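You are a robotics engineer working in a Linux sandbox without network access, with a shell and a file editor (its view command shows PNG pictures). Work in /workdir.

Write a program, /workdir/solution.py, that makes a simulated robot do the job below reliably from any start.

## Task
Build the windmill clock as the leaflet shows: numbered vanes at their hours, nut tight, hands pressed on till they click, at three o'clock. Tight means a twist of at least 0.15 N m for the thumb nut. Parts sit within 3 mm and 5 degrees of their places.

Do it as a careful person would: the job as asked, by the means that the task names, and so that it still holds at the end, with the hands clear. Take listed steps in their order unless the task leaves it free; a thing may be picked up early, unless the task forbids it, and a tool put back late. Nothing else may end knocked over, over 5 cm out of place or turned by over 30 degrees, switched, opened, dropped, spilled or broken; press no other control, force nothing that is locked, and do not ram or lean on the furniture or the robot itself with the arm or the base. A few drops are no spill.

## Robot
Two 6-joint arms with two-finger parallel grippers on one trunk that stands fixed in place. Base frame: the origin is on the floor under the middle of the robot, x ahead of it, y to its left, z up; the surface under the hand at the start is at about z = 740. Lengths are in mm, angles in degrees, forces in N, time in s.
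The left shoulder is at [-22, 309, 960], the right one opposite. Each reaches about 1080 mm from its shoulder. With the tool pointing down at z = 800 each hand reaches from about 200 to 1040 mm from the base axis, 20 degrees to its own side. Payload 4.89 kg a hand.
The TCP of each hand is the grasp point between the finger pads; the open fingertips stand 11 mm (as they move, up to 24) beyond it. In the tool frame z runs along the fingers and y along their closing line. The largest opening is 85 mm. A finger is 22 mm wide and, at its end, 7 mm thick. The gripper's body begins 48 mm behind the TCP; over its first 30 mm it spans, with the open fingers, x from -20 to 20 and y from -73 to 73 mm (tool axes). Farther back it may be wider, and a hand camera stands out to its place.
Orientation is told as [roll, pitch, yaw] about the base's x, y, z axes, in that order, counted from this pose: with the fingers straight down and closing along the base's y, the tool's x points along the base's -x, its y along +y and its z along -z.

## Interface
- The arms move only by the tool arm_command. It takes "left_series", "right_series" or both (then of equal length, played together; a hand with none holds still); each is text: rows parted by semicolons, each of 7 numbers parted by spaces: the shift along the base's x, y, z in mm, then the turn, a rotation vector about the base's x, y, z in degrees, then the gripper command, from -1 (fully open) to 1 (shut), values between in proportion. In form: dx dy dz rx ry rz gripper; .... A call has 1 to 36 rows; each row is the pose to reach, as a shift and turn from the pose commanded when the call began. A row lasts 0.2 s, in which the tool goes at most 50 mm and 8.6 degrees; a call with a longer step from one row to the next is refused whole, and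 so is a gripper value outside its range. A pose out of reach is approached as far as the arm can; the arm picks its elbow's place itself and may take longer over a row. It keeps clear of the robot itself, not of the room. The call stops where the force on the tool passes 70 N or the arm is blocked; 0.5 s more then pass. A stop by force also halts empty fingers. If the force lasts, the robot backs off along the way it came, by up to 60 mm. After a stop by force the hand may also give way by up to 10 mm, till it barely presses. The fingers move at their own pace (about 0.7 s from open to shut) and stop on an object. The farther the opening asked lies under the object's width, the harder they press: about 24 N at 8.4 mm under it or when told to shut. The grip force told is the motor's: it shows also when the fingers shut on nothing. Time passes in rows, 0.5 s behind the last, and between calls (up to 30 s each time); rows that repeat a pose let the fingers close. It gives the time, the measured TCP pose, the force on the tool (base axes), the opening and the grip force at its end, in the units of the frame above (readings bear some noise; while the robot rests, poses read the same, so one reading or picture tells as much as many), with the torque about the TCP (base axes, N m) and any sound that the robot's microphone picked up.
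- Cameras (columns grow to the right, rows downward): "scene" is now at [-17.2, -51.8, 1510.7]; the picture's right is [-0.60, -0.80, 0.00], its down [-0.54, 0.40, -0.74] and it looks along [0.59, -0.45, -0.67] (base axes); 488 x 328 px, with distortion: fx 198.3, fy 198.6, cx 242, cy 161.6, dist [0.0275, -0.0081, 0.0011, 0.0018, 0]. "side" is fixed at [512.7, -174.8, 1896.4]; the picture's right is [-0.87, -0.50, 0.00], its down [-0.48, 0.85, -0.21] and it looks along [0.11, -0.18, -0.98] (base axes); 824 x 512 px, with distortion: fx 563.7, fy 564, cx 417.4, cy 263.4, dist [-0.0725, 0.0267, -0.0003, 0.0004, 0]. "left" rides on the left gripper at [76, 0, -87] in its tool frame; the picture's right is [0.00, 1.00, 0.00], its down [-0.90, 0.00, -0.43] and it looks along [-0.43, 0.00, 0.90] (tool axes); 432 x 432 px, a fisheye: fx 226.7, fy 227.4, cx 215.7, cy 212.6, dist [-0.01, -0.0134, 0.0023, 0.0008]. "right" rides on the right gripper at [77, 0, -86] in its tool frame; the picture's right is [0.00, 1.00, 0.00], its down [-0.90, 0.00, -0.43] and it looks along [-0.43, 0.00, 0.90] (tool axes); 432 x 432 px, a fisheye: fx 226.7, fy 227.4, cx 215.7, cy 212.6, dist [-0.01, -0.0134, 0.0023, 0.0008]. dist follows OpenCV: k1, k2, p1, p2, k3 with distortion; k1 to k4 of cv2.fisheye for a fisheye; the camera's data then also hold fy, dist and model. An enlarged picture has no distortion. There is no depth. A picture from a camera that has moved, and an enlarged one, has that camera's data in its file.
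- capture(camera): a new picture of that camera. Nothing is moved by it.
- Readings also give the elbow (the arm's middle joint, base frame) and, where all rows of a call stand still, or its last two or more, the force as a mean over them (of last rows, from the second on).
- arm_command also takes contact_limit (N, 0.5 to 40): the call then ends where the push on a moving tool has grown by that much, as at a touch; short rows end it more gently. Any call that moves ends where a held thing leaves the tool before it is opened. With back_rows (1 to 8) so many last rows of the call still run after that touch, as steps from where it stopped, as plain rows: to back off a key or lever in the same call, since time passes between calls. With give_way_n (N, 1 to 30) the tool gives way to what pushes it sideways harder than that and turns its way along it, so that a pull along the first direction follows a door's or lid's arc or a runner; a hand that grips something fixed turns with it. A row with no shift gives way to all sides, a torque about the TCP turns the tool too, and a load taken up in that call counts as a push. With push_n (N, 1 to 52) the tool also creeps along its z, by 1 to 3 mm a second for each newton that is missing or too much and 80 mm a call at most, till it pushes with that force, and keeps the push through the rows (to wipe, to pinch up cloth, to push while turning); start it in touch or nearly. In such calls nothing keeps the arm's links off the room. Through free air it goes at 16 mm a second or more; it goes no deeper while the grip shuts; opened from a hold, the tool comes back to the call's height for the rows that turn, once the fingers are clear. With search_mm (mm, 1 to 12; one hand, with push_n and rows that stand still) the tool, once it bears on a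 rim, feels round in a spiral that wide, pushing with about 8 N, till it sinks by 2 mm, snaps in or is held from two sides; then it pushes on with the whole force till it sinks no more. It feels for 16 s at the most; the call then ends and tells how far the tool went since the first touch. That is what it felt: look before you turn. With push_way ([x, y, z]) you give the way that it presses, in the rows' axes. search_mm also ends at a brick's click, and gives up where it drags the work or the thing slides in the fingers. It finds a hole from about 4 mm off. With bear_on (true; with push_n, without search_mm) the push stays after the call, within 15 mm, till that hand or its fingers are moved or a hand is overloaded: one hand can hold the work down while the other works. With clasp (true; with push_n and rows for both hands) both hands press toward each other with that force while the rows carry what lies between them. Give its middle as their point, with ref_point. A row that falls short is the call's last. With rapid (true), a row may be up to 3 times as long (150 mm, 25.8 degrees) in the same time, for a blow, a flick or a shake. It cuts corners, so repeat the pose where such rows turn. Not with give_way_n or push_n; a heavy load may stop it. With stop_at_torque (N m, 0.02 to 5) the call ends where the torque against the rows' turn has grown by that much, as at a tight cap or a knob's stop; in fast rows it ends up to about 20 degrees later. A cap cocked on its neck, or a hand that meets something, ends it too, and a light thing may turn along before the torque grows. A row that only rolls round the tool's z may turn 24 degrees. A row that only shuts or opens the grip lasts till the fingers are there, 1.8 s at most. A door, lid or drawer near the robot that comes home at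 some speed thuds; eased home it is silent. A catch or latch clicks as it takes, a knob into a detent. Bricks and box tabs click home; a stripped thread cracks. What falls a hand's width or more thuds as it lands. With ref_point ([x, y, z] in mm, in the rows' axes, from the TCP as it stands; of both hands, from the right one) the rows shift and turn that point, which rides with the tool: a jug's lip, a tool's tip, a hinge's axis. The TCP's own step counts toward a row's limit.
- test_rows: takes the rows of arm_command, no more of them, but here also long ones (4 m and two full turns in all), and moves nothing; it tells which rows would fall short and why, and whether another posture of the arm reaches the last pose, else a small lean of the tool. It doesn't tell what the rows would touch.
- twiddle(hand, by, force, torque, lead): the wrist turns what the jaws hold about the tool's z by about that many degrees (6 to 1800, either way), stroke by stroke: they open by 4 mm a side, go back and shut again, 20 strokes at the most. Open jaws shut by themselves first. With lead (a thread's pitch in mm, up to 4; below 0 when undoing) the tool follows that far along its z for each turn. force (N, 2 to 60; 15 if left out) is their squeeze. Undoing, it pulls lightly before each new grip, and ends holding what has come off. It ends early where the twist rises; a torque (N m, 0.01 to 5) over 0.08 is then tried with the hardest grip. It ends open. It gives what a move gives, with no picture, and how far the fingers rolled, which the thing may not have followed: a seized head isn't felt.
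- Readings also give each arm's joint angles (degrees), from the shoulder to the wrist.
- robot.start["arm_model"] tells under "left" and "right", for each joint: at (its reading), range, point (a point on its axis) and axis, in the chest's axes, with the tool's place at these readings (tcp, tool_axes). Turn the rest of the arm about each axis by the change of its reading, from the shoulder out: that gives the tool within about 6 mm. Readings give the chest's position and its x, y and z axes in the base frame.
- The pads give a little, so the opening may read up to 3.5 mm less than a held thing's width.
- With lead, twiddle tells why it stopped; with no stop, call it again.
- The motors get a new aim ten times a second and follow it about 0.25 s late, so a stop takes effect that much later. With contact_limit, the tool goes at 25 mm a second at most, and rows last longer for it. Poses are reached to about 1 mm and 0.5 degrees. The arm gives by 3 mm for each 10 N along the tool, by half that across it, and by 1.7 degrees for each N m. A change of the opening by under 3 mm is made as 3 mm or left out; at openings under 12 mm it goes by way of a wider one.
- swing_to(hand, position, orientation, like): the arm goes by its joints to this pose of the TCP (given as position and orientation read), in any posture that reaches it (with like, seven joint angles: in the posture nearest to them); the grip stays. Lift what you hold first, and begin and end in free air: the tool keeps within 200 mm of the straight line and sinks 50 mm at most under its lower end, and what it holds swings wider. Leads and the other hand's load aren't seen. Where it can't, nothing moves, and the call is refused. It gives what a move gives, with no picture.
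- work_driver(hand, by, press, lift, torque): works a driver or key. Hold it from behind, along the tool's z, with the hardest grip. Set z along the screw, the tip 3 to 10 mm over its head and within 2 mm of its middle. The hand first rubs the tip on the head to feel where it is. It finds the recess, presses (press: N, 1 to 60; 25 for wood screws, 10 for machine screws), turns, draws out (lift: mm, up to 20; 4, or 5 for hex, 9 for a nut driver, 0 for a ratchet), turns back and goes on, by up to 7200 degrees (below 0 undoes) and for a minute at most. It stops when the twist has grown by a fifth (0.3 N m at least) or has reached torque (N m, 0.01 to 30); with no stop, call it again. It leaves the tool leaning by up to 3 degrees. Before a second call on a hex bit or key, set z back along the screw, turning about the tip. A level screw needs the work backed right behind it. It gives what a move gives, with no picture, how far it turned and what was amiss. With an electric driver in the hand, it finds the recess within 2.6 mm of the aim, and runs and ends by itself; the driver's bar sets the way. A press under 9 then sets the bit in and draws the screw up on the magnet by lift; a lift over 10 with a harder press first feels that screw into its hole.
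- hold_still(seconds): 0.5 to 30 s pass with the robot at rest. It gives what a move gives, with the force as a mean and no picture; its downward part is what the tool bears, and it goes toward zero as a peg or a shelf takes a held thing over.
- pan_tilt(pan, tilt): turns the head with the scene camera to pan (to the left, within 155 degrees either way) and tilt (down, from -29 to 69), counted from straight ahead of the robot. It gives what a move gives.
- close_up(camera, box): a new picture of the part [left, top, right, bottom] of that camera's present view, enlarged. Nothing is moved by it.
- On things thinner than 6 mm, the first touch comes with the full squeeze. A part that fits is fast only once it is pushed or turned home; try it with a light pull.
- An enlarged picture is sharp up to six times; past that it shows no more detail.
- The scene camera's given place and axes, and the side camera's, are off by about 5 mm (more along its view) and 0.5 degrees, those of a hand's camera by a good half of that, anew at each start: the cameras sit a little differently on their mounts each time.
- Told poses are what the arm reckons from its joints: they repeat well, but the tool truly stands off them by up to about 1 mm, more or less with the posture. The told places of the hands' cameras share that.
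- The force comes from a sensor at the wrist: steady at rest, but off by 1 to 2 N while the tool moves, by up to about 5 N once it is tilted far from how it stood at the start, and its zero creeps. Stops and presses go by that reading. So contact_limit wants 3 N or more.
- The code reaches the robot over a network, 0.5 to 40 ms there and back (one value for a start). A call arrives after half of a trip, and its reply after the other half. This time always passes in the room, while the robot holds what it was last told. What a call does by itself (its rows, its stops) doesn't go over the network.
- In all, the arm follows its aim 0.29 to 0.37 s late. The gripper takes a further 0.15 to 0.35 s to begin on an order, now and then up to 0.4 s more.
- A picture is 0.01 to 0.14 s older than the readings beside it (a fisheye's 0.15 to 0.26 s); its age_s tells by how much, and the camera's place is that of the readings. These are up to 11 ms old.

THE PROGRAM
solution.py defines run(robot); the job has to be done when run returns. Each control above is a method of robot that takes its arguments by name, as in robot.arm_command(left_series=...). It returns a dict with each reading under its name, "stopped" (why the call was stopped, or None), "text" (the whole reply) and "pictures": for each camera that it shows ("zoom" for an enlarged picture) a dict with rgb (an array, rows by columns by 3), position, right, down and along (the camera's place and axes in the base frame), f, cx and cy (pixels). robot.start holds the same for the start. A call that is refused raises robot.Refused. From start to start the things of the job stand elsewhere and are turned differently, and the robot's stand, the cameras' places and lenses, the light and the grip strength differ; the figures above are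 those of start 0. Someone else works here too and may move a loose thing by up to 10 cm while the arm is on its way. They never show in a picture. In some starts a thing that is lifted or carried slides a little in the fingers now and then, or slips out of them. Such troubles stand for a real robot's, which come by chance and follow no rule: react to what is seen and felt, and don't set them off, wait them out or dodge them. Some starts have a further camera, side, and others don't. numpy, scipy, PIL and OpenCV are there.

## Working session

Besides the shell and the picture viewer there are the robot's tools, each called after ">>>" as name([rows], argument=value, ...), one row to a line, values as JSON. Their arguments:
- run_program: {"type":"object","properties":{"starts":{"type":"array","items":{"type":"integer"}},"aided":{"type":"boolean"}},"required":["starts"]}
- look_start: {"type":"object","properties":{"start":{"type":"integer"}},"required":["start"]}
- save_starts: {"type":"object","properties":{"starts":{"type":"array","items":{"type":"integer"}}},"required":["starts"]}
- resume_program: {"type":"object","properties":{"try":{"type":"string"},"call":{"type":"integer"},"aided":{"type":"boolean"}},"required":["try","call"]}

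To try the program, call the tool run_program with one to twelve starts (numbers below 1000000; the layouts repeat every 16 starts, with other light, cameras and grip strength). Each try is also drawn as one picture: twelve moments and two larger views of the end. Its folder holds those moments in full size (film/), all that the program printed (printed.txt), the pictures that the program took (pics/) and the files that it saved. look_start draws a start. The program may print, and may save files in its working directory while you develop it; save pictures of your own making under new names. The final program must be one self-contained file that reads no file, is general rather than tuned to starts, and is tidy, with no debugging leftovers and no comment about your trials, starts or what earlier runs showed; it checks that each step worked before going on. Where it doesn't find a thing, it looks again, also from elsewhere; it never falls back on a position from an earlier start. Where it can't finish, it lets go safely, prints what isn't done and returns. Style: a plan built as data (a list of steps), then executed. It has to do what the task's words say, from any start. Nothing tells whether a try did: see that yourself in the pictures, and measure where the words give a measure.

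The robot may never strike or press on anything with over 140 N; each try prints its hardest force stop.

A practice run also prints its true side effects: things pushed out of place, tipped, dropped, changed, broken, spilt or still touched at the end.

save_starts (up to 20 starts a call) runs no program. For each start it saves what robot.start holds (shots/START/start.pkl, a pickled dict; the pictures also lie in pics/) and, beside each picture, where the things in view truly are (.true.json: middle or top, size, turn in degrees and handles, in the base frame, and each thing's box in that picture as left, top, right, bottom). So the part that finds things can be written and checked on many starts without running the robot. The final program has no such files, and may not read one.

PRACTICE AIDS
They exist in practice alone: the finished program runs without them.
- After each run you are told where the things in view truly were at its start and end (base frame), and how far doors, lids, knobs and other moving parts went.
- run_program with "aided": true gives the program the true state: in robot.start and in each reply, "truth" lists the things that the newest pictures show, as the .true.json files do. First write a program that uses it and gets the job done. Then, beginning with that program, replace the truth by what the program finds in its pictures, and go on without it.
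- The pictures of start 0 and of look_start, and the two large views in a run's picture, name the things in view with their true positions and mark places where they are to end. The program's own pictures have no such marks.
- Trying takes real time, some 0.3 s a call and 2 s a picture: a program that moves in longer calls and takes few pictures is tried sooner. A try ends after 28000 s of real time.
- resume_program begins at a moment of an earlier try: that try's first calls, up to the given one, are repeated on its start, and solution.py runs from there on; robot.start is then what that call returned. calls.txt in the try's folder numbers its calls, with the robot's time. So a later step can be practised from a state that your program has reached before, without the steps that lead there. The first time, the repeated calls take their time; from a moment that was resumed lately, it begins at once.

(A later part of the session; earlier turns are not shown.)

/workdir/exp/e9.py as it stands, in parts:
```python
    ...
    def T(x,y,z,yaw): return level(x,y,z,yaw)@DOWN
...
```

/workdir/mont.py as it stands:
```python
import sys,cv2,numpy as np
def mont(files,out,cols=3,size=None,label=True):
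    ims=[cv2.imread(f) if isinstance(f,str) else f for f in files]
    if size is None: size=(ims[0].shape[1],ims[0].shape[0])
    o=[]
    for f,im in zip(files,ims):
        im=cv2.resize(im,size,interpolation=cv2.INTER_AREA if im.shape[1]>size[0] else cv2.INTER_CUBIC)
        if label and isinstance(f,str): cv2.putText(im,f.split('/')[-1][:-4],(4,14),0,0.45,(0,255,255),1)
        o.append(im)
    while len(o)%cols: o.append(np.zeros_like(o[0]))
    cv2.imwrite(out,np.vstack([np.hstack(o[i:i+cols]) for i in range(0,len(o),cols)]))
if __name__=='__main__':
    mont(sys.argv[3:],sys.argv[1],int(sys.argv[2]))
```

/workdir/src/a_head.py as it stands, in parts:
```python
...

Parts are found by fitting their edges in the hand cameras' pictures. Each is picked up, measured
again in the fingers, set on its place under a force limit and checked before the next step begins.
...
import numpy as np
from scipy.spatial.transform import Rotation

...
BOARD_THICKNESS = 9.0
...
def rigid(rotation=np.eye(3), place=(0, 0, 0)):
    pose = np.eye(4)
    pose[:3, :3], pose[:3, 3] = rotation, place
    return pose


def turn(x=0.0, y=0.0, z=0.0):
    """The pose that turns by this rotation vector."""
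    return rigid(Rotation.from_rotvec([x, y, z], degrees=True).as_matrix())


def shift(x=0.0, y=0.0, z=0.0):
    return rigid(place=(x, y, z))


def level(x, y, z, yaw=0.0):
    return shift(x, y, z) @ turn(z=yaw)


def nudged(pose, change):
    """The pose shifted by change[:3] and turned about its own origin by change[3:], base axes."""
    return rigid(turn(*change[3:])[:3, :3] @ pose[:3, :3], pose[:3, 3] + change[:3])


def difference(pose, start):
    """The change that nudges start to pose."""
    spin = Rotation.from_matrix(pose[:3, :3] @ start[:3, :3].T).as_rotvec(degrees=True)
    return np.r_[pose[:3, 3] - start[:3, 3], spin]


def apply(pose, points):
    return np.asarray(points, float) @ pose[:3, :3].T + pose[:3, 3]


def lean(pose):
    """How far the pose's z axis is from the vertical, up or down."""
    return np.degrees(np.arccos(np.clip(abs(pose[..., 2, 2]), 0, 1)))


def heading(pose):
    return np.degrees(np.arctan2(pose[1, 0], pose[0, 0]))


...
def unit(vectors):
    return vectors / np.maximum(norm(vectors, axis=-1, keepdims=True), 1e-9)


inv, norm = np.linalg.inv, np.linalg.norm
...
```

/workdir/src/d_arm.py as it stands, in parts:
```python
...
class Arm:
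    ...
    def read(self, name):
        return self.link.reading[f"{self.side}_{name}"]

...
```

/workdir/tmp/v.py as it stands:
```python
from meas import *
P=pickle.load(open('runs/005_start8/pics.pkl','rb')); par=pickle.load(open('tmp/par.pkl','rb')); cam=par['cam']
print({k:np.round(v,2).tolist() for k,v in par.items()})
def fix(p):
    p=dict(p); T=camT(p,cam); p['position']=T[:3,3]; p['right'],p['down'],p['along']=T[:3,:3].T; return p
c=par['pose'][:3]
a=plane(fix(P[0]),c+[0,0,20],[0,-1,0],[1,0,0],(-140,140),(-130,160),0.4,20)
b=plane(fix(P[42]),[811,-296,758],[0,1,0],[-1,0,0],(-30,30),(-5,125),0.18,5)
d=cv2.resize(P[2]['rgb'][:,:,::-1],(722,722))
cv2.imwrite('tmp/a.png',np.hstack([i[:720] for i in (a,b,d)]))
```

View /workdir/tmp/a.png

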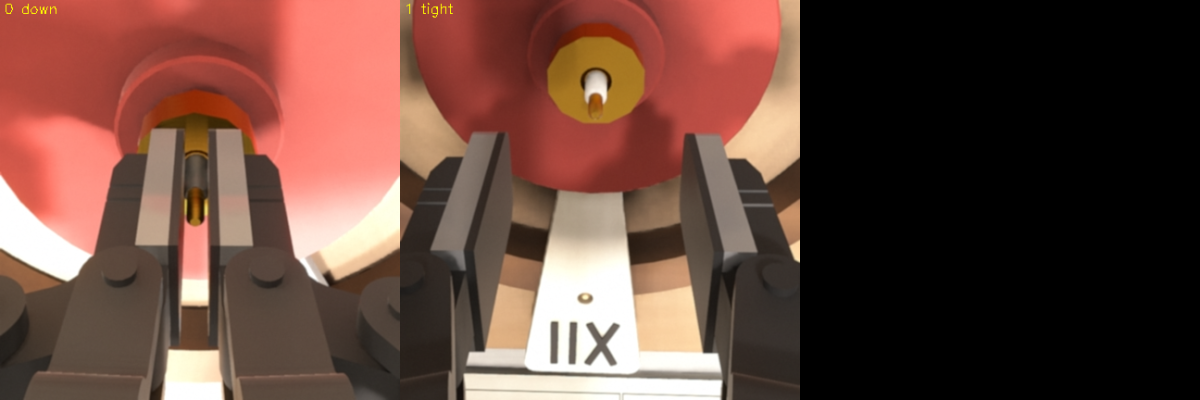

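```bash
cd /workdir && python3 < tmp/v.py
```

```text
{'cam': [0.8, -0.67, -0.0, -0.32, 0.12, -0.25], 'pose': [836.08, -15.13, 747.17, 0.0, 0.0, -0.06], 'zt': [22.0], 'rh': [53.52], 'ri': [101.63], 'ro': [117.76], 'x0': [31.88], 'L': [119.84], 'w0': [7.12], 'k': [0.15], 'zv': [30.79], 'p1': [42.92], 'p2': [109.98], 'hole': [2.95], 'rp': [2.37], 'rt': [1.14], 'zp': [30.28], 's1': [3.92], 's2': [2.84], 's3': [1.76]}
```

View /workdir/tmp/a.png

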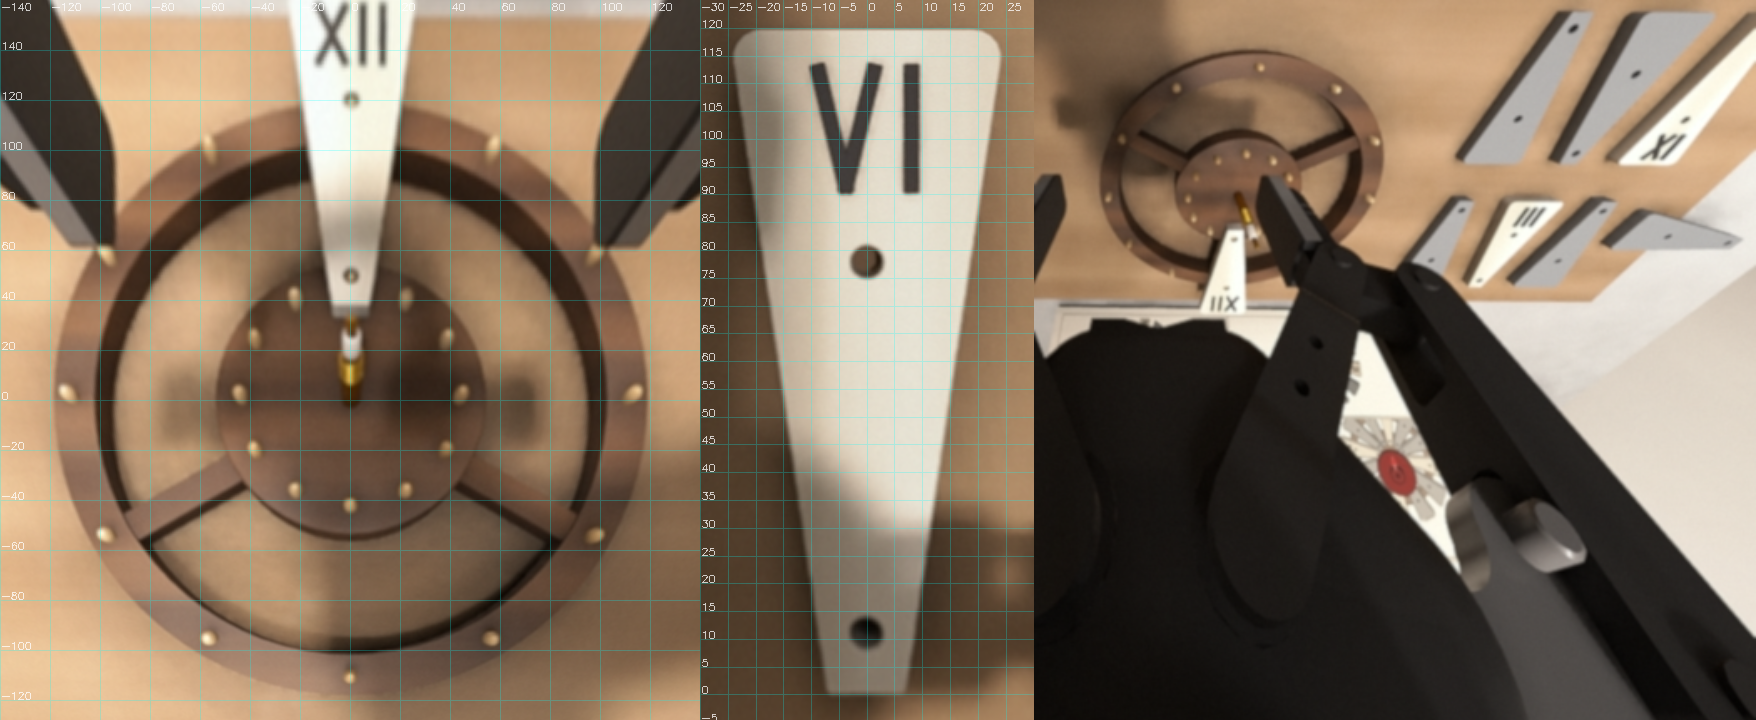

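```bash
cd /workdir && python3 - <<'E'
s=open('src/a_head.py').read()
s=s.replace("from scipy.spatial.transform import Rotation","from scipy.spatial import ConvexHull\nfrom scipy.spatial.transform import Rotation")
open('src/a_head.py','w').write(s)
E
cat > src/b_shapes.py <<'E'


# ---------------------------------------------------------------- shapes

class Shape:
    """A thing as points along its edges, round shafts (foot, head, radius) and convex lumps."""

    def __init__(self, points=(), tangents=(), shafts=(), lumps=()):
        self.points, self.tangents = np.reshape(points, (-1, 3)), np.reshape(tangents, (-1, 3))
        self.shafts, self.lumps = list(shafts), list(lumps)

    def __add__(self, other):
        return Shape(np.vstack([self.points, other.points]),
                     np.vstack([self.tangents, other.tangents]),
                     self.shafts + other.shafts, self.lumps + other.lumps)

    def at(self, pose):
        shafts = [(apply(pose, foot), apply(pose, head), r) for foot, head, r in self.shafts]
        back = inv(pose)
        return Shape(apply(pose, self.points), self.tangents @ pose[:3, :3].T, shafts,
                     [planes @ back for planes in self.lumps])

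    def clearance(self, points):
        """About how near the points come to the lumps; below zero if one is inside."""
        return min((points @ planes[:, :3].T + planes[:, 3]).max(1).min(initial=np.inf)
                   for planes in self.lumps)

    def hides(self, points, eye):
        hidden = np.zeros(len(points), bool)
        for planes in self.lumps:
            outside = points @ planes[:, :3].T + planes[:, 3] + 0.15
            rate = (eye - points) @ planes[:, :3].T + 1e-9
            crossing = -outside / rate
            hidden |= (np.where(rate < 0, crossing, 0).max(1).clip(0)
                       < np.where(rate > 0, crossing, 1).min(1).clip(None, 1))
        return hidden

    def edges(self, eye):
        """The points and tangents of the edges and shaft outlines that face the eye."""
        points, tangents = [self.points], [self.tangents]
        for foot, head, radius in self.shafts:
            axis = unit(head - foot)
            toward = eye - foot - axis * np.dot(eye - foot, axis)
            sine = min(radius / max(norm(toward), 1e-6), 1)
            count = int(norm(head - foot) / 1.5)
            stem = foot + np.outer((np.arange(count) + 0.5) / count, head - foot)
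            for side in (-1, 1):
                aside = side * np.sqrt(1 - sine ** 2) * np.cross(axis, unit(toward))
                points.append(stem + radius * (sine * unit(toward) + aside))
                tangents.append(np.tile(axis, (count, 1)))
        points, tangents = np.vstack(points), np.vstack(tangents)
        seen = ~self.hides(points, eye)
        return points[seen], tangents[seen]


def joined(shapes):
    return sum(shapes, Shape())


def circle(radius, corners=96):
    angles = np.arange(corners) * 2 * np.pi / corners
    return radius * np.c_[np.cos(angles), np.sin(angles)]


def mirrored(half):
    """An outline from its half on one side of the x axis."""
    return np.array(half + [(x, -y) for x, y in half[::-1] if y])


def rim(outline, z, step=2.5):
    loop = np.c_[np.vstack([outline, outline[:1]]), np.full(len(outline) + 1, z)]
    sides = np.diff(loop, axis=0)
    ends = np.cumsum(norm(sides, axis=1))
    count = max(10, round(ends[-1] / step))
    along = (np.arange(count) + 0.5) * ends[-1] / count
    side = np.searchsorted(ends, along)
    tangents = unit(sides[side])
    return Shape(loop[side + 1] - tangents * (ends[side] - along)[:, None], tangents)


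def lump(corners):
    return Shape(lumps=[np.unique(ConvexHull(corners).equations.round(6), axis=0)])


def block(outline, bottom, top):
    return lump([(x, y, z) for x, y in outline for z in (bottom, top)])


def slab(outline, bottom, top, step=2.5):
    return rim(outline, bottom, step) + rim(outline, top, step) + block(outline, bottom, top)


def disc(radius, bottom, top, step=2.5):
    shaft = (np.array([0, 0, bottom]), np.array([0, 0, top]), radius)
    return (rim(circle(radius), bottom, step) + rim(circle(radius), top, step)
            + block(circle(radius, 24 if radius > 5 else 8), bottom, top) + Shape(shafts=[shaft]))


def hole(radius, z, x=0.0):
    return rim(circle(radius) + (x, 0), z, 1.5)


def fingertip(width):
    """How far the fingertips stand beyond the TCP at this opening."""
    return np.interp(width, [0, 20, 30, 40, 50, 65, 85], [23.8, 24, 23.3, 22.2, 20.7, 17.5, 11])


def gripper(width):
    """The fingers, their links, the body and the camera in the tool frame; the points are the tips."""
    half, tip = width / 2, fingertip(width)
    pad = [(half, tip), (half + 7, tip), (half + 14, tip - 20), (half + 14, tip - 38), (half, tip - 38)]
    links = [(half + 3, tip - 30), (half + 20, tip - 30), (half + 31, -48), (8, -48)]
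    shape = block(mirrored([(-20, 73), (20, 73)]), -78, -48)
    for side in (-1, 1):
        shape += lump([(x, side * y, z) for x in (-11, 11) for y, z in pad])
        shape += lump([(x, side * y, z) for x in (-19, 19) for y, z in links])
        shape += rim(mirrored([(-11, 3.5), (11, 3.5)]) + (0, side * (half + 3.5)), tip)
    return shape


def vane_half_width(x):
    return 16 + 0.15 * x


VANE = (slab(mirrored([(-60, 7), (54.3, 24.15), (56.6, 23.9), (58.5, 22.8), (59.7, 21), (60, 19.2)]), 0, 9)
        + hole(3, 9, -49) + hole(3, 9, 18))
COVER = disc(56, 0, 5, 4) + disc(20, 5, 15.5) + hole(4.5, 15.5)
NUT = slab(circle(13.5, 12), 0, 10, 1.4) + hole(4.3, 10)
HOUR_HAND = disc(9, 0, 9.7, 1.5) + hole(4, 9.7) + slab(mirrored([(0, 2.2), (52, 9), (74, 0)]), 0, 1.2)
MINUTE_HAND = disc(9, 0, 9.7, 1.5) + slab(mirrored([(0, 2.25), (75.6, 6), (108, 0)]), 0, 1.2)
BOARD_SIZE = np.array([330.0, 920.0])
BOARD = slab(mirrored([BOARD_SIZE * (-0.5, 0.5), BOARD_SIZE * 0.5]), -BOARD_THICKNESS, 0, 6)


def clock_frame():
    """The wheel with its pins and spindle: origin on the board, x toward twelve o'clock."""
    inner, outer = circle(101.6, 24), circle(117.8, 24)
    shape = disc(53.5, 0, 20, 4) + disc(4, 20, 55, 1.5) + disc(2.85, 57, 67.5, 1) + disc(1.75, 67.5, 76, 1)
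    shape += joined(rim(circle(radius), z, 5) for radius in (101.6, 117.8) for z in (0, 20))
    shape += joined(block([inner[k], outer[k], outer[k - 1], inner[k - 1]], 0, 20) for k in range(24))
    shape += joined(slab(mirrored([(50, 7), (104, 7)]), 0, 20, 4).at(turn(z=a)) for a in (0, 120, 240))
    pin = disc(2.4, 20, 24.5) + rim(circle(1.15), 28.3)
    return shape + joined(pin.at(turn(z=a) @ shift(r)) for a in range(0, 360, 30) for r in (43, 110))


FRAME = clock_frame()
NUMERALS = {  # strokes from bottom to top, as places along the line of writing
    "III": [(-6.5, -6.5), (0, 0), (6.5, 6.5)],
    "VI": [(-3.7, -9), (-3.7, 1.6), (8.3, 8.3)],
    "IX": [(-8.3, -8.3), (-1.6, 9), (9, -1.6)],
}
E
cat > src/c_vision.py <<'E'


# ---------------------------------------------------------------- pictures

Match = namedtuple("Match", "score pose")
FLAT = np.array([30, 30, 0.01, 0.01, 0.01, 30])      # how far a pose may be off: lying flat ...
FREE = np.array([30, 30, 12, 20, 20, 30])            # ... or anyhow


class Camera:
    """Takes enlarged pictures; mount is how the camera truly sits, relative to its told place."""

    def __init__(self, robot, name):
        self.robot, self.name, self.mount = robot, name, np.eye(4)
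        self.native = robot.start["pictures"][name]
        self.size = np.array(self.native["rgb"].shape[1::-1])

    def picture(self, place=None, points=None, hand=Shape()):
        """A picture of the whole view, or of these points as the camera sees them from its place."""
        low, high = np.zeros(2), self.size
        if points is not None:
            local = apply(inv(place), points)
            slope = norm(local[:, :2], axis=1) / np.maximum(local[:, 2], 1)
            spread = np.arctan(slope).clip(0, 0.95) if self.native["model"] == "fisheye" else slope
            pixels = (unit(local[:, :2]) * spread[:, None] * self.native["f"]
                      + (self.native["cx"], self.native["cy"])).clip(0, self.size)
            half = np.maximum(np.ptp(pixels, axis=0) / 2 + 6, 40)
            middle = ((pixels.min(0) + pixels.max(0)) / 2)
            low, high = (middle - half).clip(0), np.minimum(middle + half, self.size)
        reply = self.robot.close_up(camera=self.name, box=[int(v) for v in (*low, *high)])
        return Picture(reply["pictures"]["zoom"], self, hand)


def told_place(data):
    return rigid(np.transpose([data["right"], data["down"], data["along"]]), data["position"])


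class Picture:
    """A picture without distortion; hand is the shape of the gripper that stands in its way."""

    def __init__(self, data, camera, hand):
        self.colours = cv2.GaussianBlur(data["rgb"].astype(np.float32), (0, 0), 0.8)
        self.told, self.camera, self.hand = told_place(data), camera, hand
        self.focal, self.middle = data["f"], np.array([data["cx"], data["cy"]])

    @property
    def place(self):
        return self.told @ self.camera.mount

    def project(self, points):
        local = apply(inv(self.place), points)
        return local[..., :2] / np.maximum(local[..., 2:], 1) * self.focal + self.middle

    def shows(self, points):
        pixels = self.project(points)
        shown = ((pixels > 2) & (pixels < np.subtract(self.colours.shape[1::-1], 3))).all(-1)
        shown[shown] = ~self.hand.hides(points[shown], self.place[:3, 3])
        return shown

    def sample(self, pixels):
        return cv2.remap(self.colours, pixels.astype(np.float32), None, cv2.INTER_LINEAR,
                         borderMode=cv2.BORDER_REPLICATE)

    def edges_across(self, pixels, normals, reach):
        """Edges on a line across each pixel: their offsets and strengths from 0 to 1."""
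        offsets = np.arange(-np.ceil(reach) - 2, np.ceil(reach) + 3)
        line = pixels[:, None] + offsets[:, None] * normals[:, None]
        aside = 1.5 * normals[:, None, ::-1] * (1, -1)
        before, on, after = (self.sample(line + k * aside) for k in (-1, 0, 1))
        profile = (before + on + after) / 3
        slope = norm(profile[:, 2:] - profile[:, :-2], axis=-1) / 2
        low, peak, high = slope[:, :-2], slope[:, 1:-1], slope[:, 2:]
        drift = norm(after - before, axis=-1)[:, 2:-2] / 3
        faint = 1.8 + 0.012 * profile[:, 2:-2].mean(-1)
        strength = (peak ** 2 - 2 * drift ** 2).clip(0) / (peak ** 2 + faint ** 2)
        fine = 0.5 * (low - high) / np.minimum(low - 2 * peak + high, -1e-6)
        return offsets[2:-2] + fine.clip(-1, 1), strength * (peak >= low) * (peak > high)


class Trace:
    """The edges that one picture shows near those of a shape, within reach (mm) of them."""

    def __init__(self, picture, shape, pose, reach, others):
        eye = picture.place[:3, 3]
        points, tangents = shape.edges(apply(inv(pose), eye))
        placed = apply(pose, points)
        seen = picture.shows(placed)
        seen[seen] = ~others.hides(placed[seen], eye)
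        self.picture, self.points, self.share = picture, points[seen], seen.mean()
        if seen.any():
            self.pixels = picture.project(placed[seen])
            along = picture.project(apply(pose, self.points + tangents[seen])) - self.pixels
            scale = picture.focal / np.median(norm(placed[seen] - eye, axis=1))
            self.normals = unit(along)[:, ::-1] * (1, -1)
            self.weights = (norm(along, axis=1) / scale).clip(0, 1)
            self.reach = max(reach * scale, 3)
            self.offsets, self.strengths = picture.edges_across(self.pixels, self.normals, self.reach)

    def gaps(self, pose, spread):
        """How far the edges found lie from the shape's, and how likely each is the right one."""
        moved = ((self.picture.project(apply(pose, self.points)) - self.pixels) * self.normals).sum(1)
        gaps = self.offsets - moved[:, None]
        return gaps, self.strengths * np.exp(-0.5 * (gaps / spread) ** 2)

    def equations(self, pose, spread):
        """Weighted rows for a change of the pose and of the camera's mount, and their right side."""
        gaps, likely = self.gaps(pose, spread)
        total = likely.sum(1) + 1e-9
        place, placed = self.picture.place, apply(pose, self.points)
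        local = apply(inv(place), placed)
        slope = np.c_[self.normals, -(self.normals * local[:, :2]).sum(1) / local[:, 2]]
        slope *= self.picture.focal / local[:, 2:]
        pull = slope @ place[:3, :3].T
        rows = np.c_[pull, np.radians(np.cross(placed - pose[:3, 3], pull)),
                     -slope, -np.radians(np.cross(local, slope))]
        weight = np.sqrt(self.weights * total / (total + 0.3)) / (0.5 + spread)
        return rows * weight[:, None], (likely * gaps).sum(1) / total * weight


def fit(shape, guess, pictures, slack, reach, others=Shape(), calibrate=False):
    """Moves the shape from the guess until its edges lie on those in the pictures.

    The score is the share of its edges found there. With calibrate, the camera's mount is fitted too.
    """
    pose, camera = guess, pictures[0].camera
    firmness = 1 / np.r_[slack, [3, 3, 3, 0.4, 0.4, 0.4]]
    free = 12 if calibrate else 6
    for near, rounds in ((reach, 8), (reach / 4, 4), (0, 3)):
        traces = [Trace(picture, shape, pose, near, others) for picture in pictures]
        traces = [trace for trace in traces if len(trace.points) >= 8]
        if sum(trace.share for trace in traces) < 0.2:
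            return Match(0.0, guess)
        for progress in np.linspace(1, 0, rounds):
            rows, sides = zip(*(t.equations(pose, (t.reach / 2.5) ** progress) for t in traces))
            drift = np.r_[difference(pose, guess), difference(camera.mount, np.eye(4))]
            rows = np.vstack([*rows, np.diag(firmness)])[:, :free]
            change = np.linalg.solve(rows.T @ rows, rows.T @ np.r_[(*sides, -drift * firmness)])
            pose = nudged(pose, change[:6])
            if calibrate:
                camera.mount = camera.mount @ nudged(np.eye(4), change[6:])
    found = np.concatenate([trace.gaps(pose, 1.0)[1].max(1) for trace in traces])
    return Match(np.average(found, weights=np.concatenate([t.weights for t in traces])), pose)


def flatten(pictures, plane, half, pixel):
    """What the pictures show of a plane around its origin; rows go along its x, columns along y."""
    x, y = np.meshgrid(*(np.arange(-h, h + pixel / 2, pixel) for h in half), indexing="ij")
    points = apply(plane, np.stack([x, y, 0 * x], -1))
    image, known = np.zeros((*x.shape, 3), np.float32), np.zeros(x.shape, bool)
    for picture in pictures:
        new = ~known
        new[new] = picture.shows(points[new])
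        image[new], known = picture.sample(picture.project(points))[new], known | new
    return image, known


def sightings(shape, face, pictures, plane, half, pixel, turns=range(0, 360, 5), count=6):
    """Likely poses of a shape that lies on the plane, by the outline that it has at the height face."""
    image, known = flatten(pictures, plane @ shift(z=face), half, pixel)
    tone = np.log(cv2.GaussianBlur(image, (0, 0), 0.7) + 25)
    dx, dy = (cv2.Sobel(tone, cv2.CV_32F, *order) / 8 for order in ((0, 1), (1, 0)))
    xx, xy, yy = (cv2.GaussianBlur((a * b).sum(-1), (0, 0), 0.8) for a, b in ((dx, dx), (dx, dy), (dy, dy)))
    known = cv2.erode(known.astype(np.float32), np.ones((7, 7)))
    points, tangents = shape.edges(np.array([0, 0, 1e4]))
    chosen = np.flatnonzero((abs(points[:, 2] - face) < 1) & (abs(tangents[:, 2]) < 0.5))
    chosen = chosen[::1 + len(chosen) // 70]
    middle = points[chosen].mean(0) * (1, 1, 0)
    margin = int(norm(points[chosen] - middle, axis=1).max() / pixel) + 2
    fields = []
    for angle in np.radians(np.arange(0, 180, 15)):
        c, s = np.cos(angle), np.sin(angle)
        across = s * s * xx - 2 * s * c * xy + c * c * yy
        field = (4 * across - 3 * (xx + yy)).clip(0) / (across + 0.025 ** 2) * known
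        field = cv2.dilate(field.astype(np.float32), np.ones((3, 3)))
        fields.append(np.pad(cv2.GaussianBlur(field, (0, 0), 0.8), margin))
    scores = np.zeros((len(turns), *known.shape), np.float32)
    for score, yaw in zip(scores, turns):
        steps = np.rint(apply(turn(z=yaw), points[chosen] - middle) / pixel).astype(int) + margin
        ways = np.degrees(np.arctan2(tangents[chosen, 1], tangents[chosen, 0])) + yaw
        for (row, column, _), way in zip(steps, np.rint(ways / 15).astype(int) % 12):
            score += fields[way][row:row + len(known), column:column + known.shape[1]]
    best, found = scores.max(0) / len(chosen), []
    while len(found) < count and best.max() > 0.3:
        row, column = np.unravel_index(best.argmax(), best.shape)
        yaw = turns[scores[:, row, column].argmax()]
        pose = plane @ level(row * pixel - half[0], column * pixel - half[1], 0, yaw) @ shift(*-middle)
        found.append(Match(best.max(), pose))
        cv2.circle(best, (int(column), int(row)), int(20 / pixel), 0, -1)
    return found


def numeral(pictures, pose):
    """Reads a vane's numeral; one without is "plain"."""
    image, known = flatten(pictures, pose @ shift(42, 0, 9), (15, 16), 0.5)
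    grey = image.mean(-1)[:, ::-1]
    paper = cv2.morphologyEx(grey, cv2.MORPH_CLOSE, np.ones((1, 17)))
    ink = (1 - (grey + 5) / (paper + 5)).astype(np.float32)
    if known.mean() < 0.9:
        return None
    if np.percentile(ink, 90) < 0.15:
        return "plain"
    likeness = {}
    for name, strokes in NUMERALS.items():
        pattern = np.zeros((51, 55), np.float32)
        for bottom, top in strokes:
            cv2.line(pattern, (round(27 + 2 * bottom), 3), (round(27 + 2 * top), 47), 1, 5)
        pattern = cv2.GaussianBlur(pattern, (0, 0), 1.2)
        likeness[name] = cv2.matchTemplate(ink, pattern, cv2.TM_CCOEFF_NORMED).max()
    best = max(likeness, key=likeness.get)
    return best if likeness[best] > 0.55 else None
E
cat > lab.py <<'E'
import pickle,json,time,glob,sys
from mont import mont
def load(*names):
    g={}
    exec(compile(''.join(open(f'/workdir/src/{n}.py').read() for n in names),'sol','exec'),g); return g
globals().update({k:v for k,v in load('a_head','b_shapes','c_vision').items() if not k.startswith('__')})
class Cam:
    def __init__(s,mount=np.eye(4)): s.mount=mount
def pic(d,cam):
    hand=gripper(d['width']).at(d['tool']) if 'tool' in d else Shape()
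    p=Picture(d,cam,hand); p.rgb=d['rgb']; return p
def overlay(p,items,k=2,others=Shape()):
    im=cv2.resize(p.rgb[:,:,::-1],None,fx=k,fy=k,interpolation=cv2.INTER_CUBIC)
    for shape,pose in items:
        P,_=shape.edges(apply(inv(pose),p.place[:3,3])); P=apply(pose,P); P=P[p.shows(P)&~others.hides(P,p.place[:3,3])]
        for u in p.project(P): cv2.circle(im,(int((u[0]*k+(k-1)/2)*16),int((u[1]*k+(k-1)/2)*16)),14,(0,255,0),-1,cv2.LINE_AA,4)
    return im
def ps(T): return '[%.1f %.1f %.1f | yaw %.1f lean %.1f]'%(*T[:3,3],heading(T),lean(T))
E
cat > tmp/t1.py <<'E'
from lab import *
D=pickle.load(open('runs/005_start8/pics.pkl','rb')); cam=Cam()
P=[pic(d,cam) for d in D]
W=FRAME+VANE.at(shift(92,0,20))
t=time.time(); S=sightings(W,20,[P[0]],level(820,0,749),(250,250),2.0); print(time.time()-t,[(round(s.score,2),ps(s.pose)) for s in S])
t=time.time(); m=fit(W,S[0].pose,[P[0]],FLAT,6); print(time.time()-t,m.score,ps(m.pose))
for r in (6,2):
    t=time.time(); m=fit(W,m.pose,P[0:20:2],[10,10,3,.01,.01,5],r,calibrate=True); print(time.time()-t,m.score,ps(m.pose),difference(cam.mount,np.eye(4)).round(2))
for i in range(0,21,2):
    t=time.time(); n=fit(W,nudged(m.pose,[1.5,-1,0,0,0,1]),[P[i]],FLAT,4); print(i,'%.2f s'%(time.time()-t),round(n.score,2),ps(n.pose))
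mont([overlay(P[i],[(W,m.pose)]) for i in (0,3,11,20)],'tmp/a.png',2,size=(760,760))
pickle.dump(cam.mount,open('tmp/mount8.pkl','wb'))
E
python3 < tmp/t1.py
```

```text
0.18761825561523438 [(np.float32(0.64), '[833.9 -15.2 749.0 | yaw 0.0 lean 0.0]'), (np.float32(0.53), '[830.2 -12.2 749.0 | yaw 170.0 lean 0.0]'), (np.float32(0.48), '[824.3 -34.6 749.0 | yaw 10.0 lean 0.0]'), (np.float32(0.46), '[853.9 -17.2 749.0 | yaw 0.0 lean 0.0]'), (np.float32(0.43), '[812.9 -21.9 749.0 | yaw -105.0 lean 0.0]'), (np.float32(0.42), '[837.9 4.8 749.0 | yaw 0.0 lean 0.0]')]
0.08622193336486816 0.6092834176603836 [835.5 -16.4 749.0 | yaw -0.4 lean 0.0]
0.7843837738037109 0.5439031682534196 [836.1 -15.1 749.5 | yaw -0.1 lean 0.0] [ 1.   -1.04 -0.18 -0.44  0.1  -0.21]
0.7462735176086426 0.5438959024618123 [836.1 -15.1 749.5 | yaw -0.1 lean 0.0] [ 1.   -1.05 -0.18 -0.44  0.1  -0.21]
0 0.08 s 0.62 [836.3 -15.1 749.5 | yaw -0.1 lean 0.0]
2 0.07 s 0.48 [836.3 -15.0 749.5 | yaw 0.2 lean 0.0]
4 0.08 s 0.53 [836.1 -15.1 749.5 | yaw -0.1 lean 0.0]
6 0.09 s 0.55 [836.0 -15.2 749.5 | yaw -0.2 lean 0.0]
8 0.09 s 0.48 [836.1 -15.0 749.5 | yaw -0.1 lean 0.0]
10 0.08 s 0.45 [836.0 -15.2 749.5 | yaw -0.2 lean 0.0]
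12 0.08 s 0.56 [836.0 -15.1 749.5 | yaw -0.1 lean 0.0]
14 0.08 s 0.56 [836.0 -15.0 749.5 | yaw -0.1 lean 0.0]
16 0.08 s 0.62 [835.9 -15.1 749.5 | yaw -0.1 lean 0.0]
18 0.08 s 0.6 [836.1 -15.0 749.5 | yaw -0.2 lean 0.0]
20 0.07 s 0.41 [835.3 -15.1 749.5 | yaw -0.1 lean 0.0]
```

View /workdir/tmp/a.png

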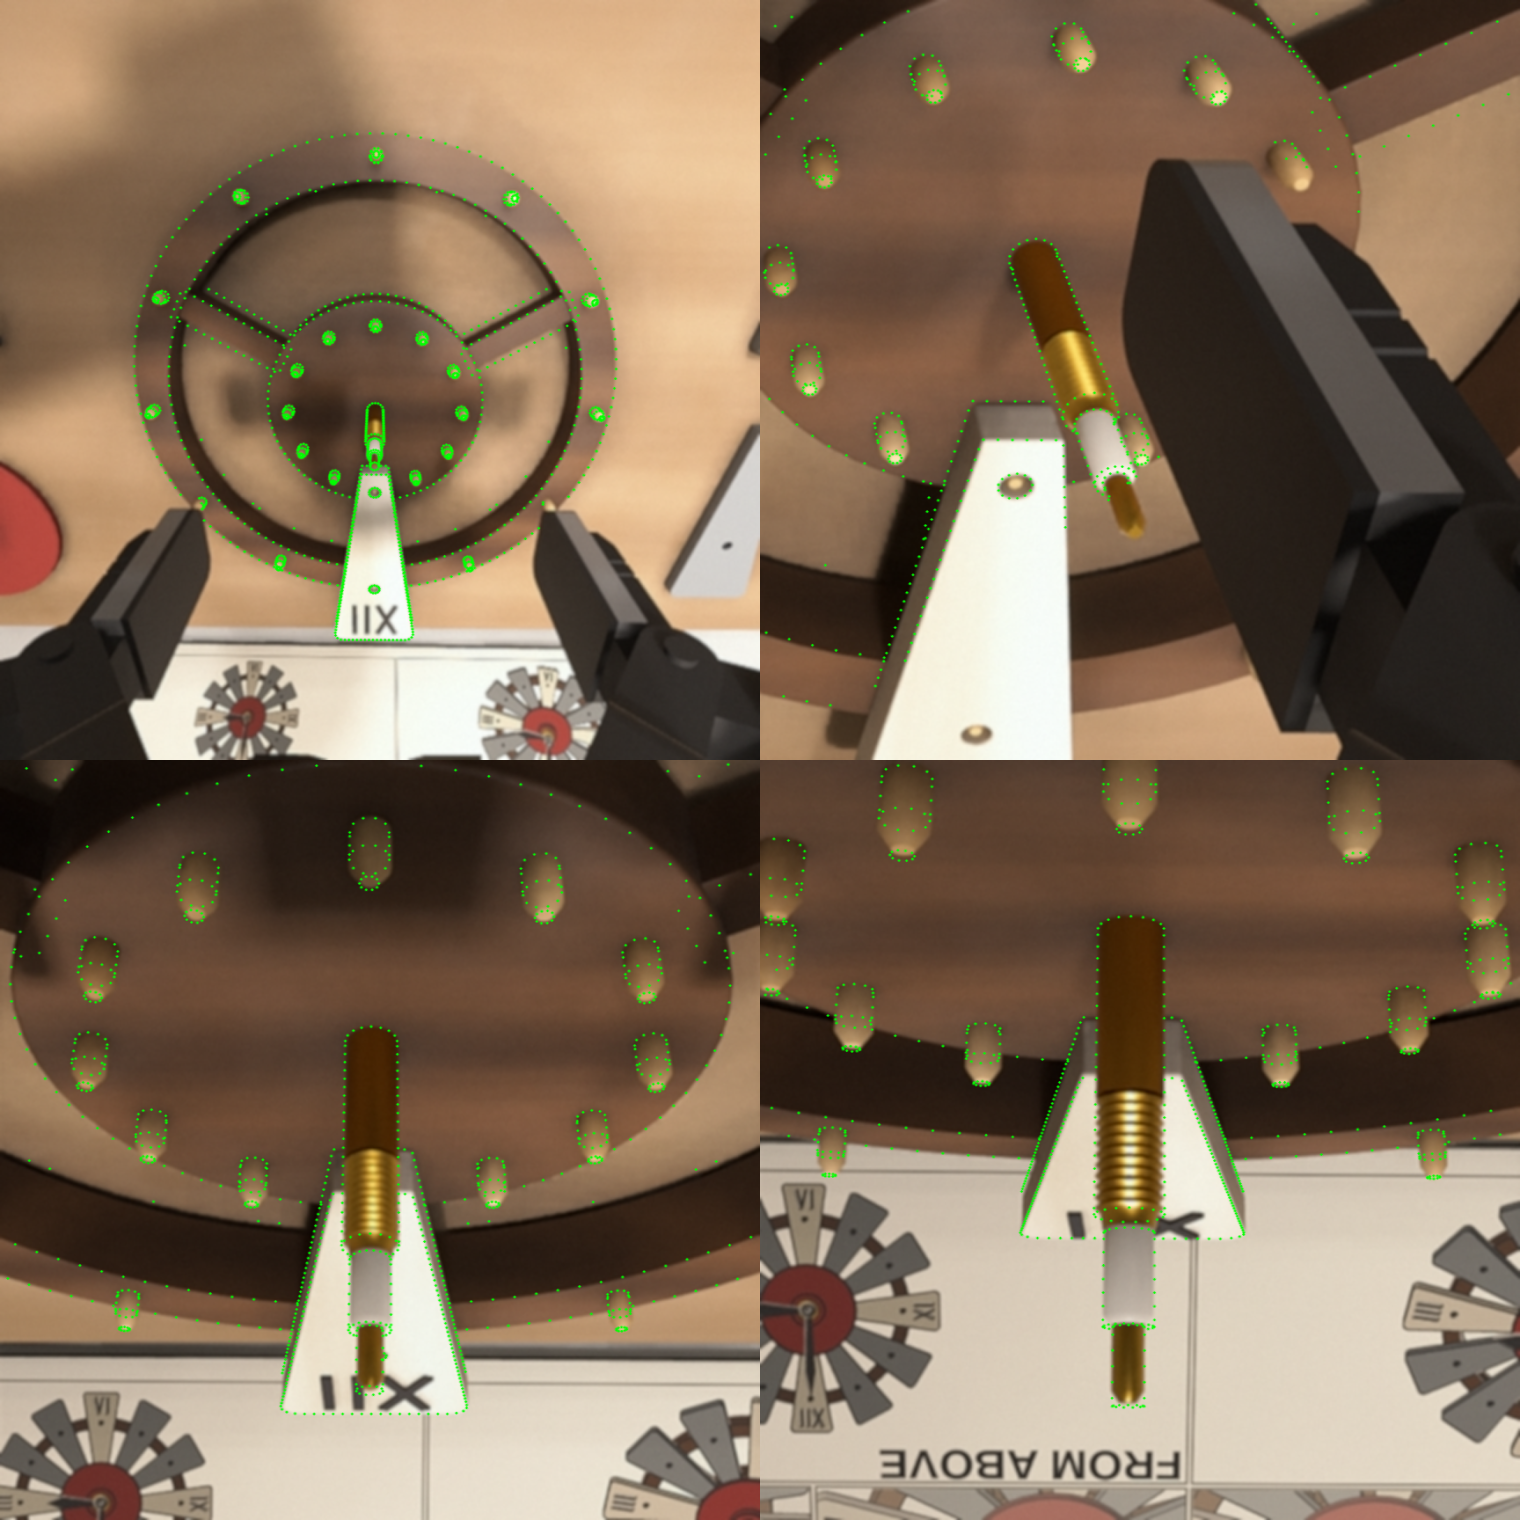

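```bash
cd /workdir && cat > tmp/t2.py <<'E'
from lab import *
D=pickle.load(open('runs/005_start8/pics.pkl','rb')); cam=Cam(pickle.load(open('tmp/mount8.pkl','rb')))
P=[pic(d,cam) for d in D]
W0=level(836.1,-15.1,749.5,-0.1)
def score(shape,pose,pics,others=Shape()):
    T=[Trace(p,shape,pose,0,others) for p in pics]; T=[t for t in T if len(t.points)>0]
    return np.average(np.concatenate([t.gaps(pose,0.8)[1].max(1) for t in T]),weights=np.concatenate([t.weights for t in T]))
inner,outer=circle(102.6,24),circle(117.8,24)
occ=(joined(block([inner[k], outer[k], outer[k - 1], inner[k - 1]], 0, 20) for k in range(24))+block(circle(53.3,24),0,20)+Shape(lumps=VANE.at(shift(92,0,20)).lumps)).at(W0)
pp=P[0:20]
for r in (101.6,117.8,53.5):
    print(r,[(z,round(score(rim(circle(r),z,3),W0,pp,occ),2)) for z in (-1,0,1,2,3,4,6,8)])
for z in (10,12,13,14,15,16,17,18,20):
    print('spoke top',z,[(w,round(score(joined(rim(mirrored([(40,w),(115,w)]),z,2).at(turn(z=a)) for a in (120,240)),W0,pp,occ),2)) for w in (5,5.5,6,6.5,7,7.5,8)])
for z in (0,1,2,3,4,6):
    print('spoke bot',z,[(w,round(score(joined(rim(mirrored([(40,w),(115,w)]),z,2).at(turn(z=a)) for a in (120,240)),W0,pp,occ),2)) for w in (5,5.5,6,6.5,7,7.5,8)])
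E
python3 < tmp/t2.py | sed 's/np.float64//g'
```

```text
101.6 [(-1, (0.29)), (0, (0.46)), (1, (0.64)), (2, (0.64)), (3, (0.55)), (4, (0.4)), (6, (0.21)), (8, (0.13))]
117.8 [(-1, (0.72)), (0, (0.76)), (1, (0.77)), (2, (0.75)), (3, (0.69)), (4, (0.6)), (6, (0.43)), (8, (0.35))]
53.5 [(-1, (0.57)), (0, (0.58)), (1, (0.56)), (2, (0.5)), (3, (0.43)), (4, (0.37)), (6, (0.29)), (8, (0.26))]
spoke top 10 [(5, (0.16)), (5.5, (0.14)), (6, (0.15)), (6.5, (0.21)), (7, (0.24)), (7.5, (0.29)), (8, (0.31))]
spoke top 12 [(5, (0.24)), (5.5, (0.2)), (6, (0.19)), (6.5, (0.21)), (7, (0.22)), (7.5, (0.25)), (8, (0.3))]
spoke top 13 [(5, (0.3)), (5.5, (0.26)), (6, (0.24)), (6.5, (0.25)), (7, (0.25)), (7.5, (0.26)), (8, (0.29))]
spoke top 14 [(5, (0.35)), (5.5, (0.35)), (6, (0.33)), (6.5, (0.32)), (7, (0.29)), (7.5, (0.28)), (8, (0.26))]
spoke top 15 [(5, (0.39)), (5.5, (0.44)), (6, (0.44)), (6.5, (0.41)), (7, (0.35)), (7.5, (0.27)), (8, (0.19))]
spoke top 16 [(5, (0.38)), (5.5, (0.53)), (6, (0.55)), (6.5, (0.52)), (7, (0.38)), (7.5, (0.24)), (8, (0.16))]
spoke top 17 [(5, (0.35)), (5.5, (0.55)), (6, (0.64)), (6.5, (0.58)), (7, (0.37)), (7.5, (0.22)), (8, (0.13))]
spoke top 18 [(5, (0.32)), (5.5, (0.5)), (6, (0.64)), (6.5, (0.54)), (7, (0.36)), (7.5, (0.23)), (8, (0.14))]
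spoke top 20 [(5, (0.21)), (5.5, (0.22)), (6, (0.2)), (6.5, (0.22)), (7, (0.21)), (7.5, (0.17)), (8, (0.13))]
spoke bot 0 [(5, (0.28)), (5.5, (0.26)), (6, (0.22)), (6.5, (0.2)), (7, (0.22)), (7.5, (0.21)), (8, (0.15))]
spoke bot 1 [(5, (0.31)), (5.5, (0.3)), (6, (0.29)), (6.5, (0.24)), (7, (0.24)), (7.5, (0.22)), (8, (0.17))]
spoke bot 2 [(5, (0.3)), (5.5, (0.32)), (6, (0.33)), (6.5, (0.3)), (7, (0.27)), (7.5, (0.23)), (8, (0.17))]
spoke bot 3 [(5, (0.25)), (5.5, (0.34)), (6, (0.37)), (6.5, (0.36)), (7, (0.33)), (7.5, (0.24)), (8, (0.18))]
spoke bot 4 [(5, (0.21)), (5.5, (0.3)), (6, (0.41)), (6.5, (0.38)), (7, (0.36)), (7.5, (0.27)), (8, (0.2))]
spoke bot 6 [(5, (0.16)), (5.5, (0.2)), (6, (0.3)), (6.5, (0.4)), (7, (0.39)), (7.5, (0.3)), (8, (0.23))]
```

```bash
cd /workdir && cat > tmp/t3.py <<'E'
from lab import *
D=pickle.load(open('runs/005_start8/pics.pkl','rb')); cam=Cam(pickle.load(open('tmp/mount8.pkl','rb')))
P=[pic(d,cam) for d in D]
ims=[]
for name,shape,face,idx,c,turns in [('cover',COVER,5,range(22,26),(920,-265),[0]),('hour',HOUR_HAND,1,range(26,30),(888,-365),range(0,360,5)),('minute',MINUTE_HAND,1,range(30,34),(890,-468),range(0,360,5)),('nut',NUT,10,range(34,38),(734,-495),range(0,30,10)),('vane',VANE,9,range(38,42),(750,-362),range(0,360,5)),('VI',VANE,9,range(42,46),(750,-296),range(0,360,5))]:
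    for i in idx:
        t=time.time(); S=sightings(shape,face,[P[i]],level(*c,749),(90,90),1.2,turns); t1=time.time()-t
        m=fit(shape,S[0].pose,[P[i]],FREE,4)
        print(name,i,'%.2f s'%t1,['%.2f'%s.score for s in S[:3]],ps(S[0].pose),'%.2f'%m.score,ps(m.pose),'%.2f s'%(time.time()-t-t1),numeral([P[i]],m.pose) if shape is VANE else '')
        if i in (idx[0],idx[2]): ims.append(overlay(P[i],[(shape,m.pose)]))
mont(ims,'tmp/a.png',4,size=(480,480))
E
python3 < tmp/t3.py
```

```text
cover 22 0.03 s ['0.85'] [922.4 -265.0 749.0 | yaw 0.0 lean 0.0] 0.66 [921.1 -264.8 748.0 | yaw 1.1 lean 0.8] 0.01 s 
cover 23 0.02 s ['0.82'] [921.2 -263.8 749.0 | yaw 0.0 lean 0.0] 0.72 [921.1 -264.7 748.2 | yaw 1.3 lean 0.3] 0.01 s 
cover 24 0.02 s ['0.74', '0.39', '0.35'] [921.2 -265.0 749.0 | yaw 0.0 lean 0.0] 0.73 [921.3 -265.2 748.5 | yaw 0.1 lean 0.4] 0.01 s 
cover 25 0.03 s ['0.81', '0.38', '0.32'] [922.4 -265.0 749.0 | yaw 0.0 lean 0.0] 0.57 [922.0 -264.9 749.0 | yaw 0.1 lean 0.6] 0.01 s 
hour 26 0.05 s ['0.93', '0.80', '0.63'] [856.2 -365.0 749.0 | yaw 0.0 lean 0.0] 0.83 [856.3 -364.7 747.0 | yaw -0.1 lean 2.2] 0.01 s 
hour 27 0.05 s ['0.91', '0.66', '0.60'] [855.0 -365.0 749.0 | yaw 0.0 lean 0.0] 0.68 [856.1 -364.3 747.8 | yaw -0.7 lean 1.3] 0.01 s 
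hour 28 0.05 s ['0.87', '0.73', '0.67'] [855.0 -365.0 749.0 | yaw 0.0 lean 0.0] 0.70 [856.4 -365.5 748.3 | yaw 0.4 lean 1.6] 0.01 s 
hour 29 0.05 s ['0.82', '0.73', '0.62'] [861.0 -365.0 749.0 | yaw 0.0 lean 0.0] 0.62 [857.0 -365.1 749.0 | yaw 0.0 lean 0.7] 0.01 s 
minute 30 0.05 s ['0.93', '0.80', '0.74'] [860.2 -496.6 749.0 | yaw 45.0 lean 0.0] 0.53 [859.4 -495.8 771.9 | yaw 44.1 lean 18.2] 0.01 s 
minute 31 0.05 s ['0.90', '0.80', '0.73'] [860.3 -503.6 749.0 | yaw 50.0 lean 0.0] 0.63 [858.0 -505.6 751.5 | yaw 48.4 lean 5.2] 0.01 s 
minute 32 0.04 s ['0.91', '0.78', '0.73'] [850.8 -498.9 749.0 | yaw 40.0 lean 0.0] 0.46 [853.0 -499.5 751.4 | yaw 43.7 lean 2.5] 0.01 s 
minute 33 0.05 s ['0.94', '0.90', '0.85'] [858.6 -490.1 749.0 | yaw 35.0 lean 0.0] 0.43 [876.0 -494.2 740.4 | yaw 40.6 lean 2.9] 0.01 s 
nut 34 0.01 s ['0.87'] [732.8 -495.0 749.0 | yaw 20.0 lean 0.0] 0.90 [735.0 -494.7 740.7 | yaw 17.9 lean 0.6] 0.01 s 
nut 35 0.01 s ['0.78'] [732.8 -498.6 749.0 | yaw 10.0 lean 0.0] 0.94 [735.0 -494.8 740.2 | yaw 17.8 lean 0.2] 0.01 s 
nut 36 0.01 s ['0.83'] [730.4 -490.2 749.0 | yaw 20.0 lean 0.0] 0.94 [734.7 -494.8 740.8 | yaw 17.9 lean 0.2] 0.01 s 
nut 37 0.01 s ['0.76', '0.50'] [713.6 -495.0 749.0 | yaw 20.0 lean 0.0] 0.91 [734.9 -494.7 740.6 | yaw 18.3 lean 0.2] 0.01 s 
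vane 38 0.06 s ['0.81', '0.66', '0.54'] [751.1 -362.0 749.0 | yaw 0.0 lean 0.0] 0.92 [751.3 -361.9 747.6 | yaw -0.1 lean 1.0] 0.01 s plain
vane 39 0.05 s ['0.81', '0.71', '0.56'] [751.1 -362.0 749.0 | yaw 0.0 lean 0.0] 0.81 [751.2 -361.3 747.7 | yaw -0.4 lean 0.7] 0.01 s plain
vane 40 0.05 s ['0.76', '0.54', '0.49'] [751.1 -362.0 749.0 | yaw 0.0 lean 0.0] 0.79 [751.6 -362.8 747.5 | yaw 0.3 lean 1.0] 0.01 s plain
vane 41 0.05 s ['0.81', '0.57', '0.57'] [751.1 -362.0 749.0 | yaw 0.0 lean 0.0] 0.66 [753.0 -361.8 748.1 | yaw 0.1 lean 1.2] 0.01 s plain
VI 42 0.05 s ['0.88', '0.73', '0.70'] [751.3 -296.0 749.0 | yaw 180.0 lean 0.0] 0.97 [751.0 -295.9 748.5 | yaw 179.9 lean 0.3] 0.01 s VI
VI 43 0.05 s ['0.82', '0.61', '0.53'] [751.3 -296.0 749.0 | yaw 180.0 lean 0.0] 0.88 [751.0 -295.3 748.1 | yaw 179.7 lean 0.7] 0.01 s VI
VI 44 0.05 s ['0.85', '0.55', '0.50'] [751.3 -296.0 749.0 | yaw 180.0 lean 0.0] 0.85 [751.4 -296.7 748.0 | yaw -179.7 lean 1.3] 0.01 s VI
VI 45 0.06 s ['0.84', '0.60', '0.55'] [751.3 -296.0 749.0 | yaw 180.0 lean 0.0] 0.80 [751.1 -296.0 748.9 | yaw 179.9 lean 0.3] 0.01 s VI
```

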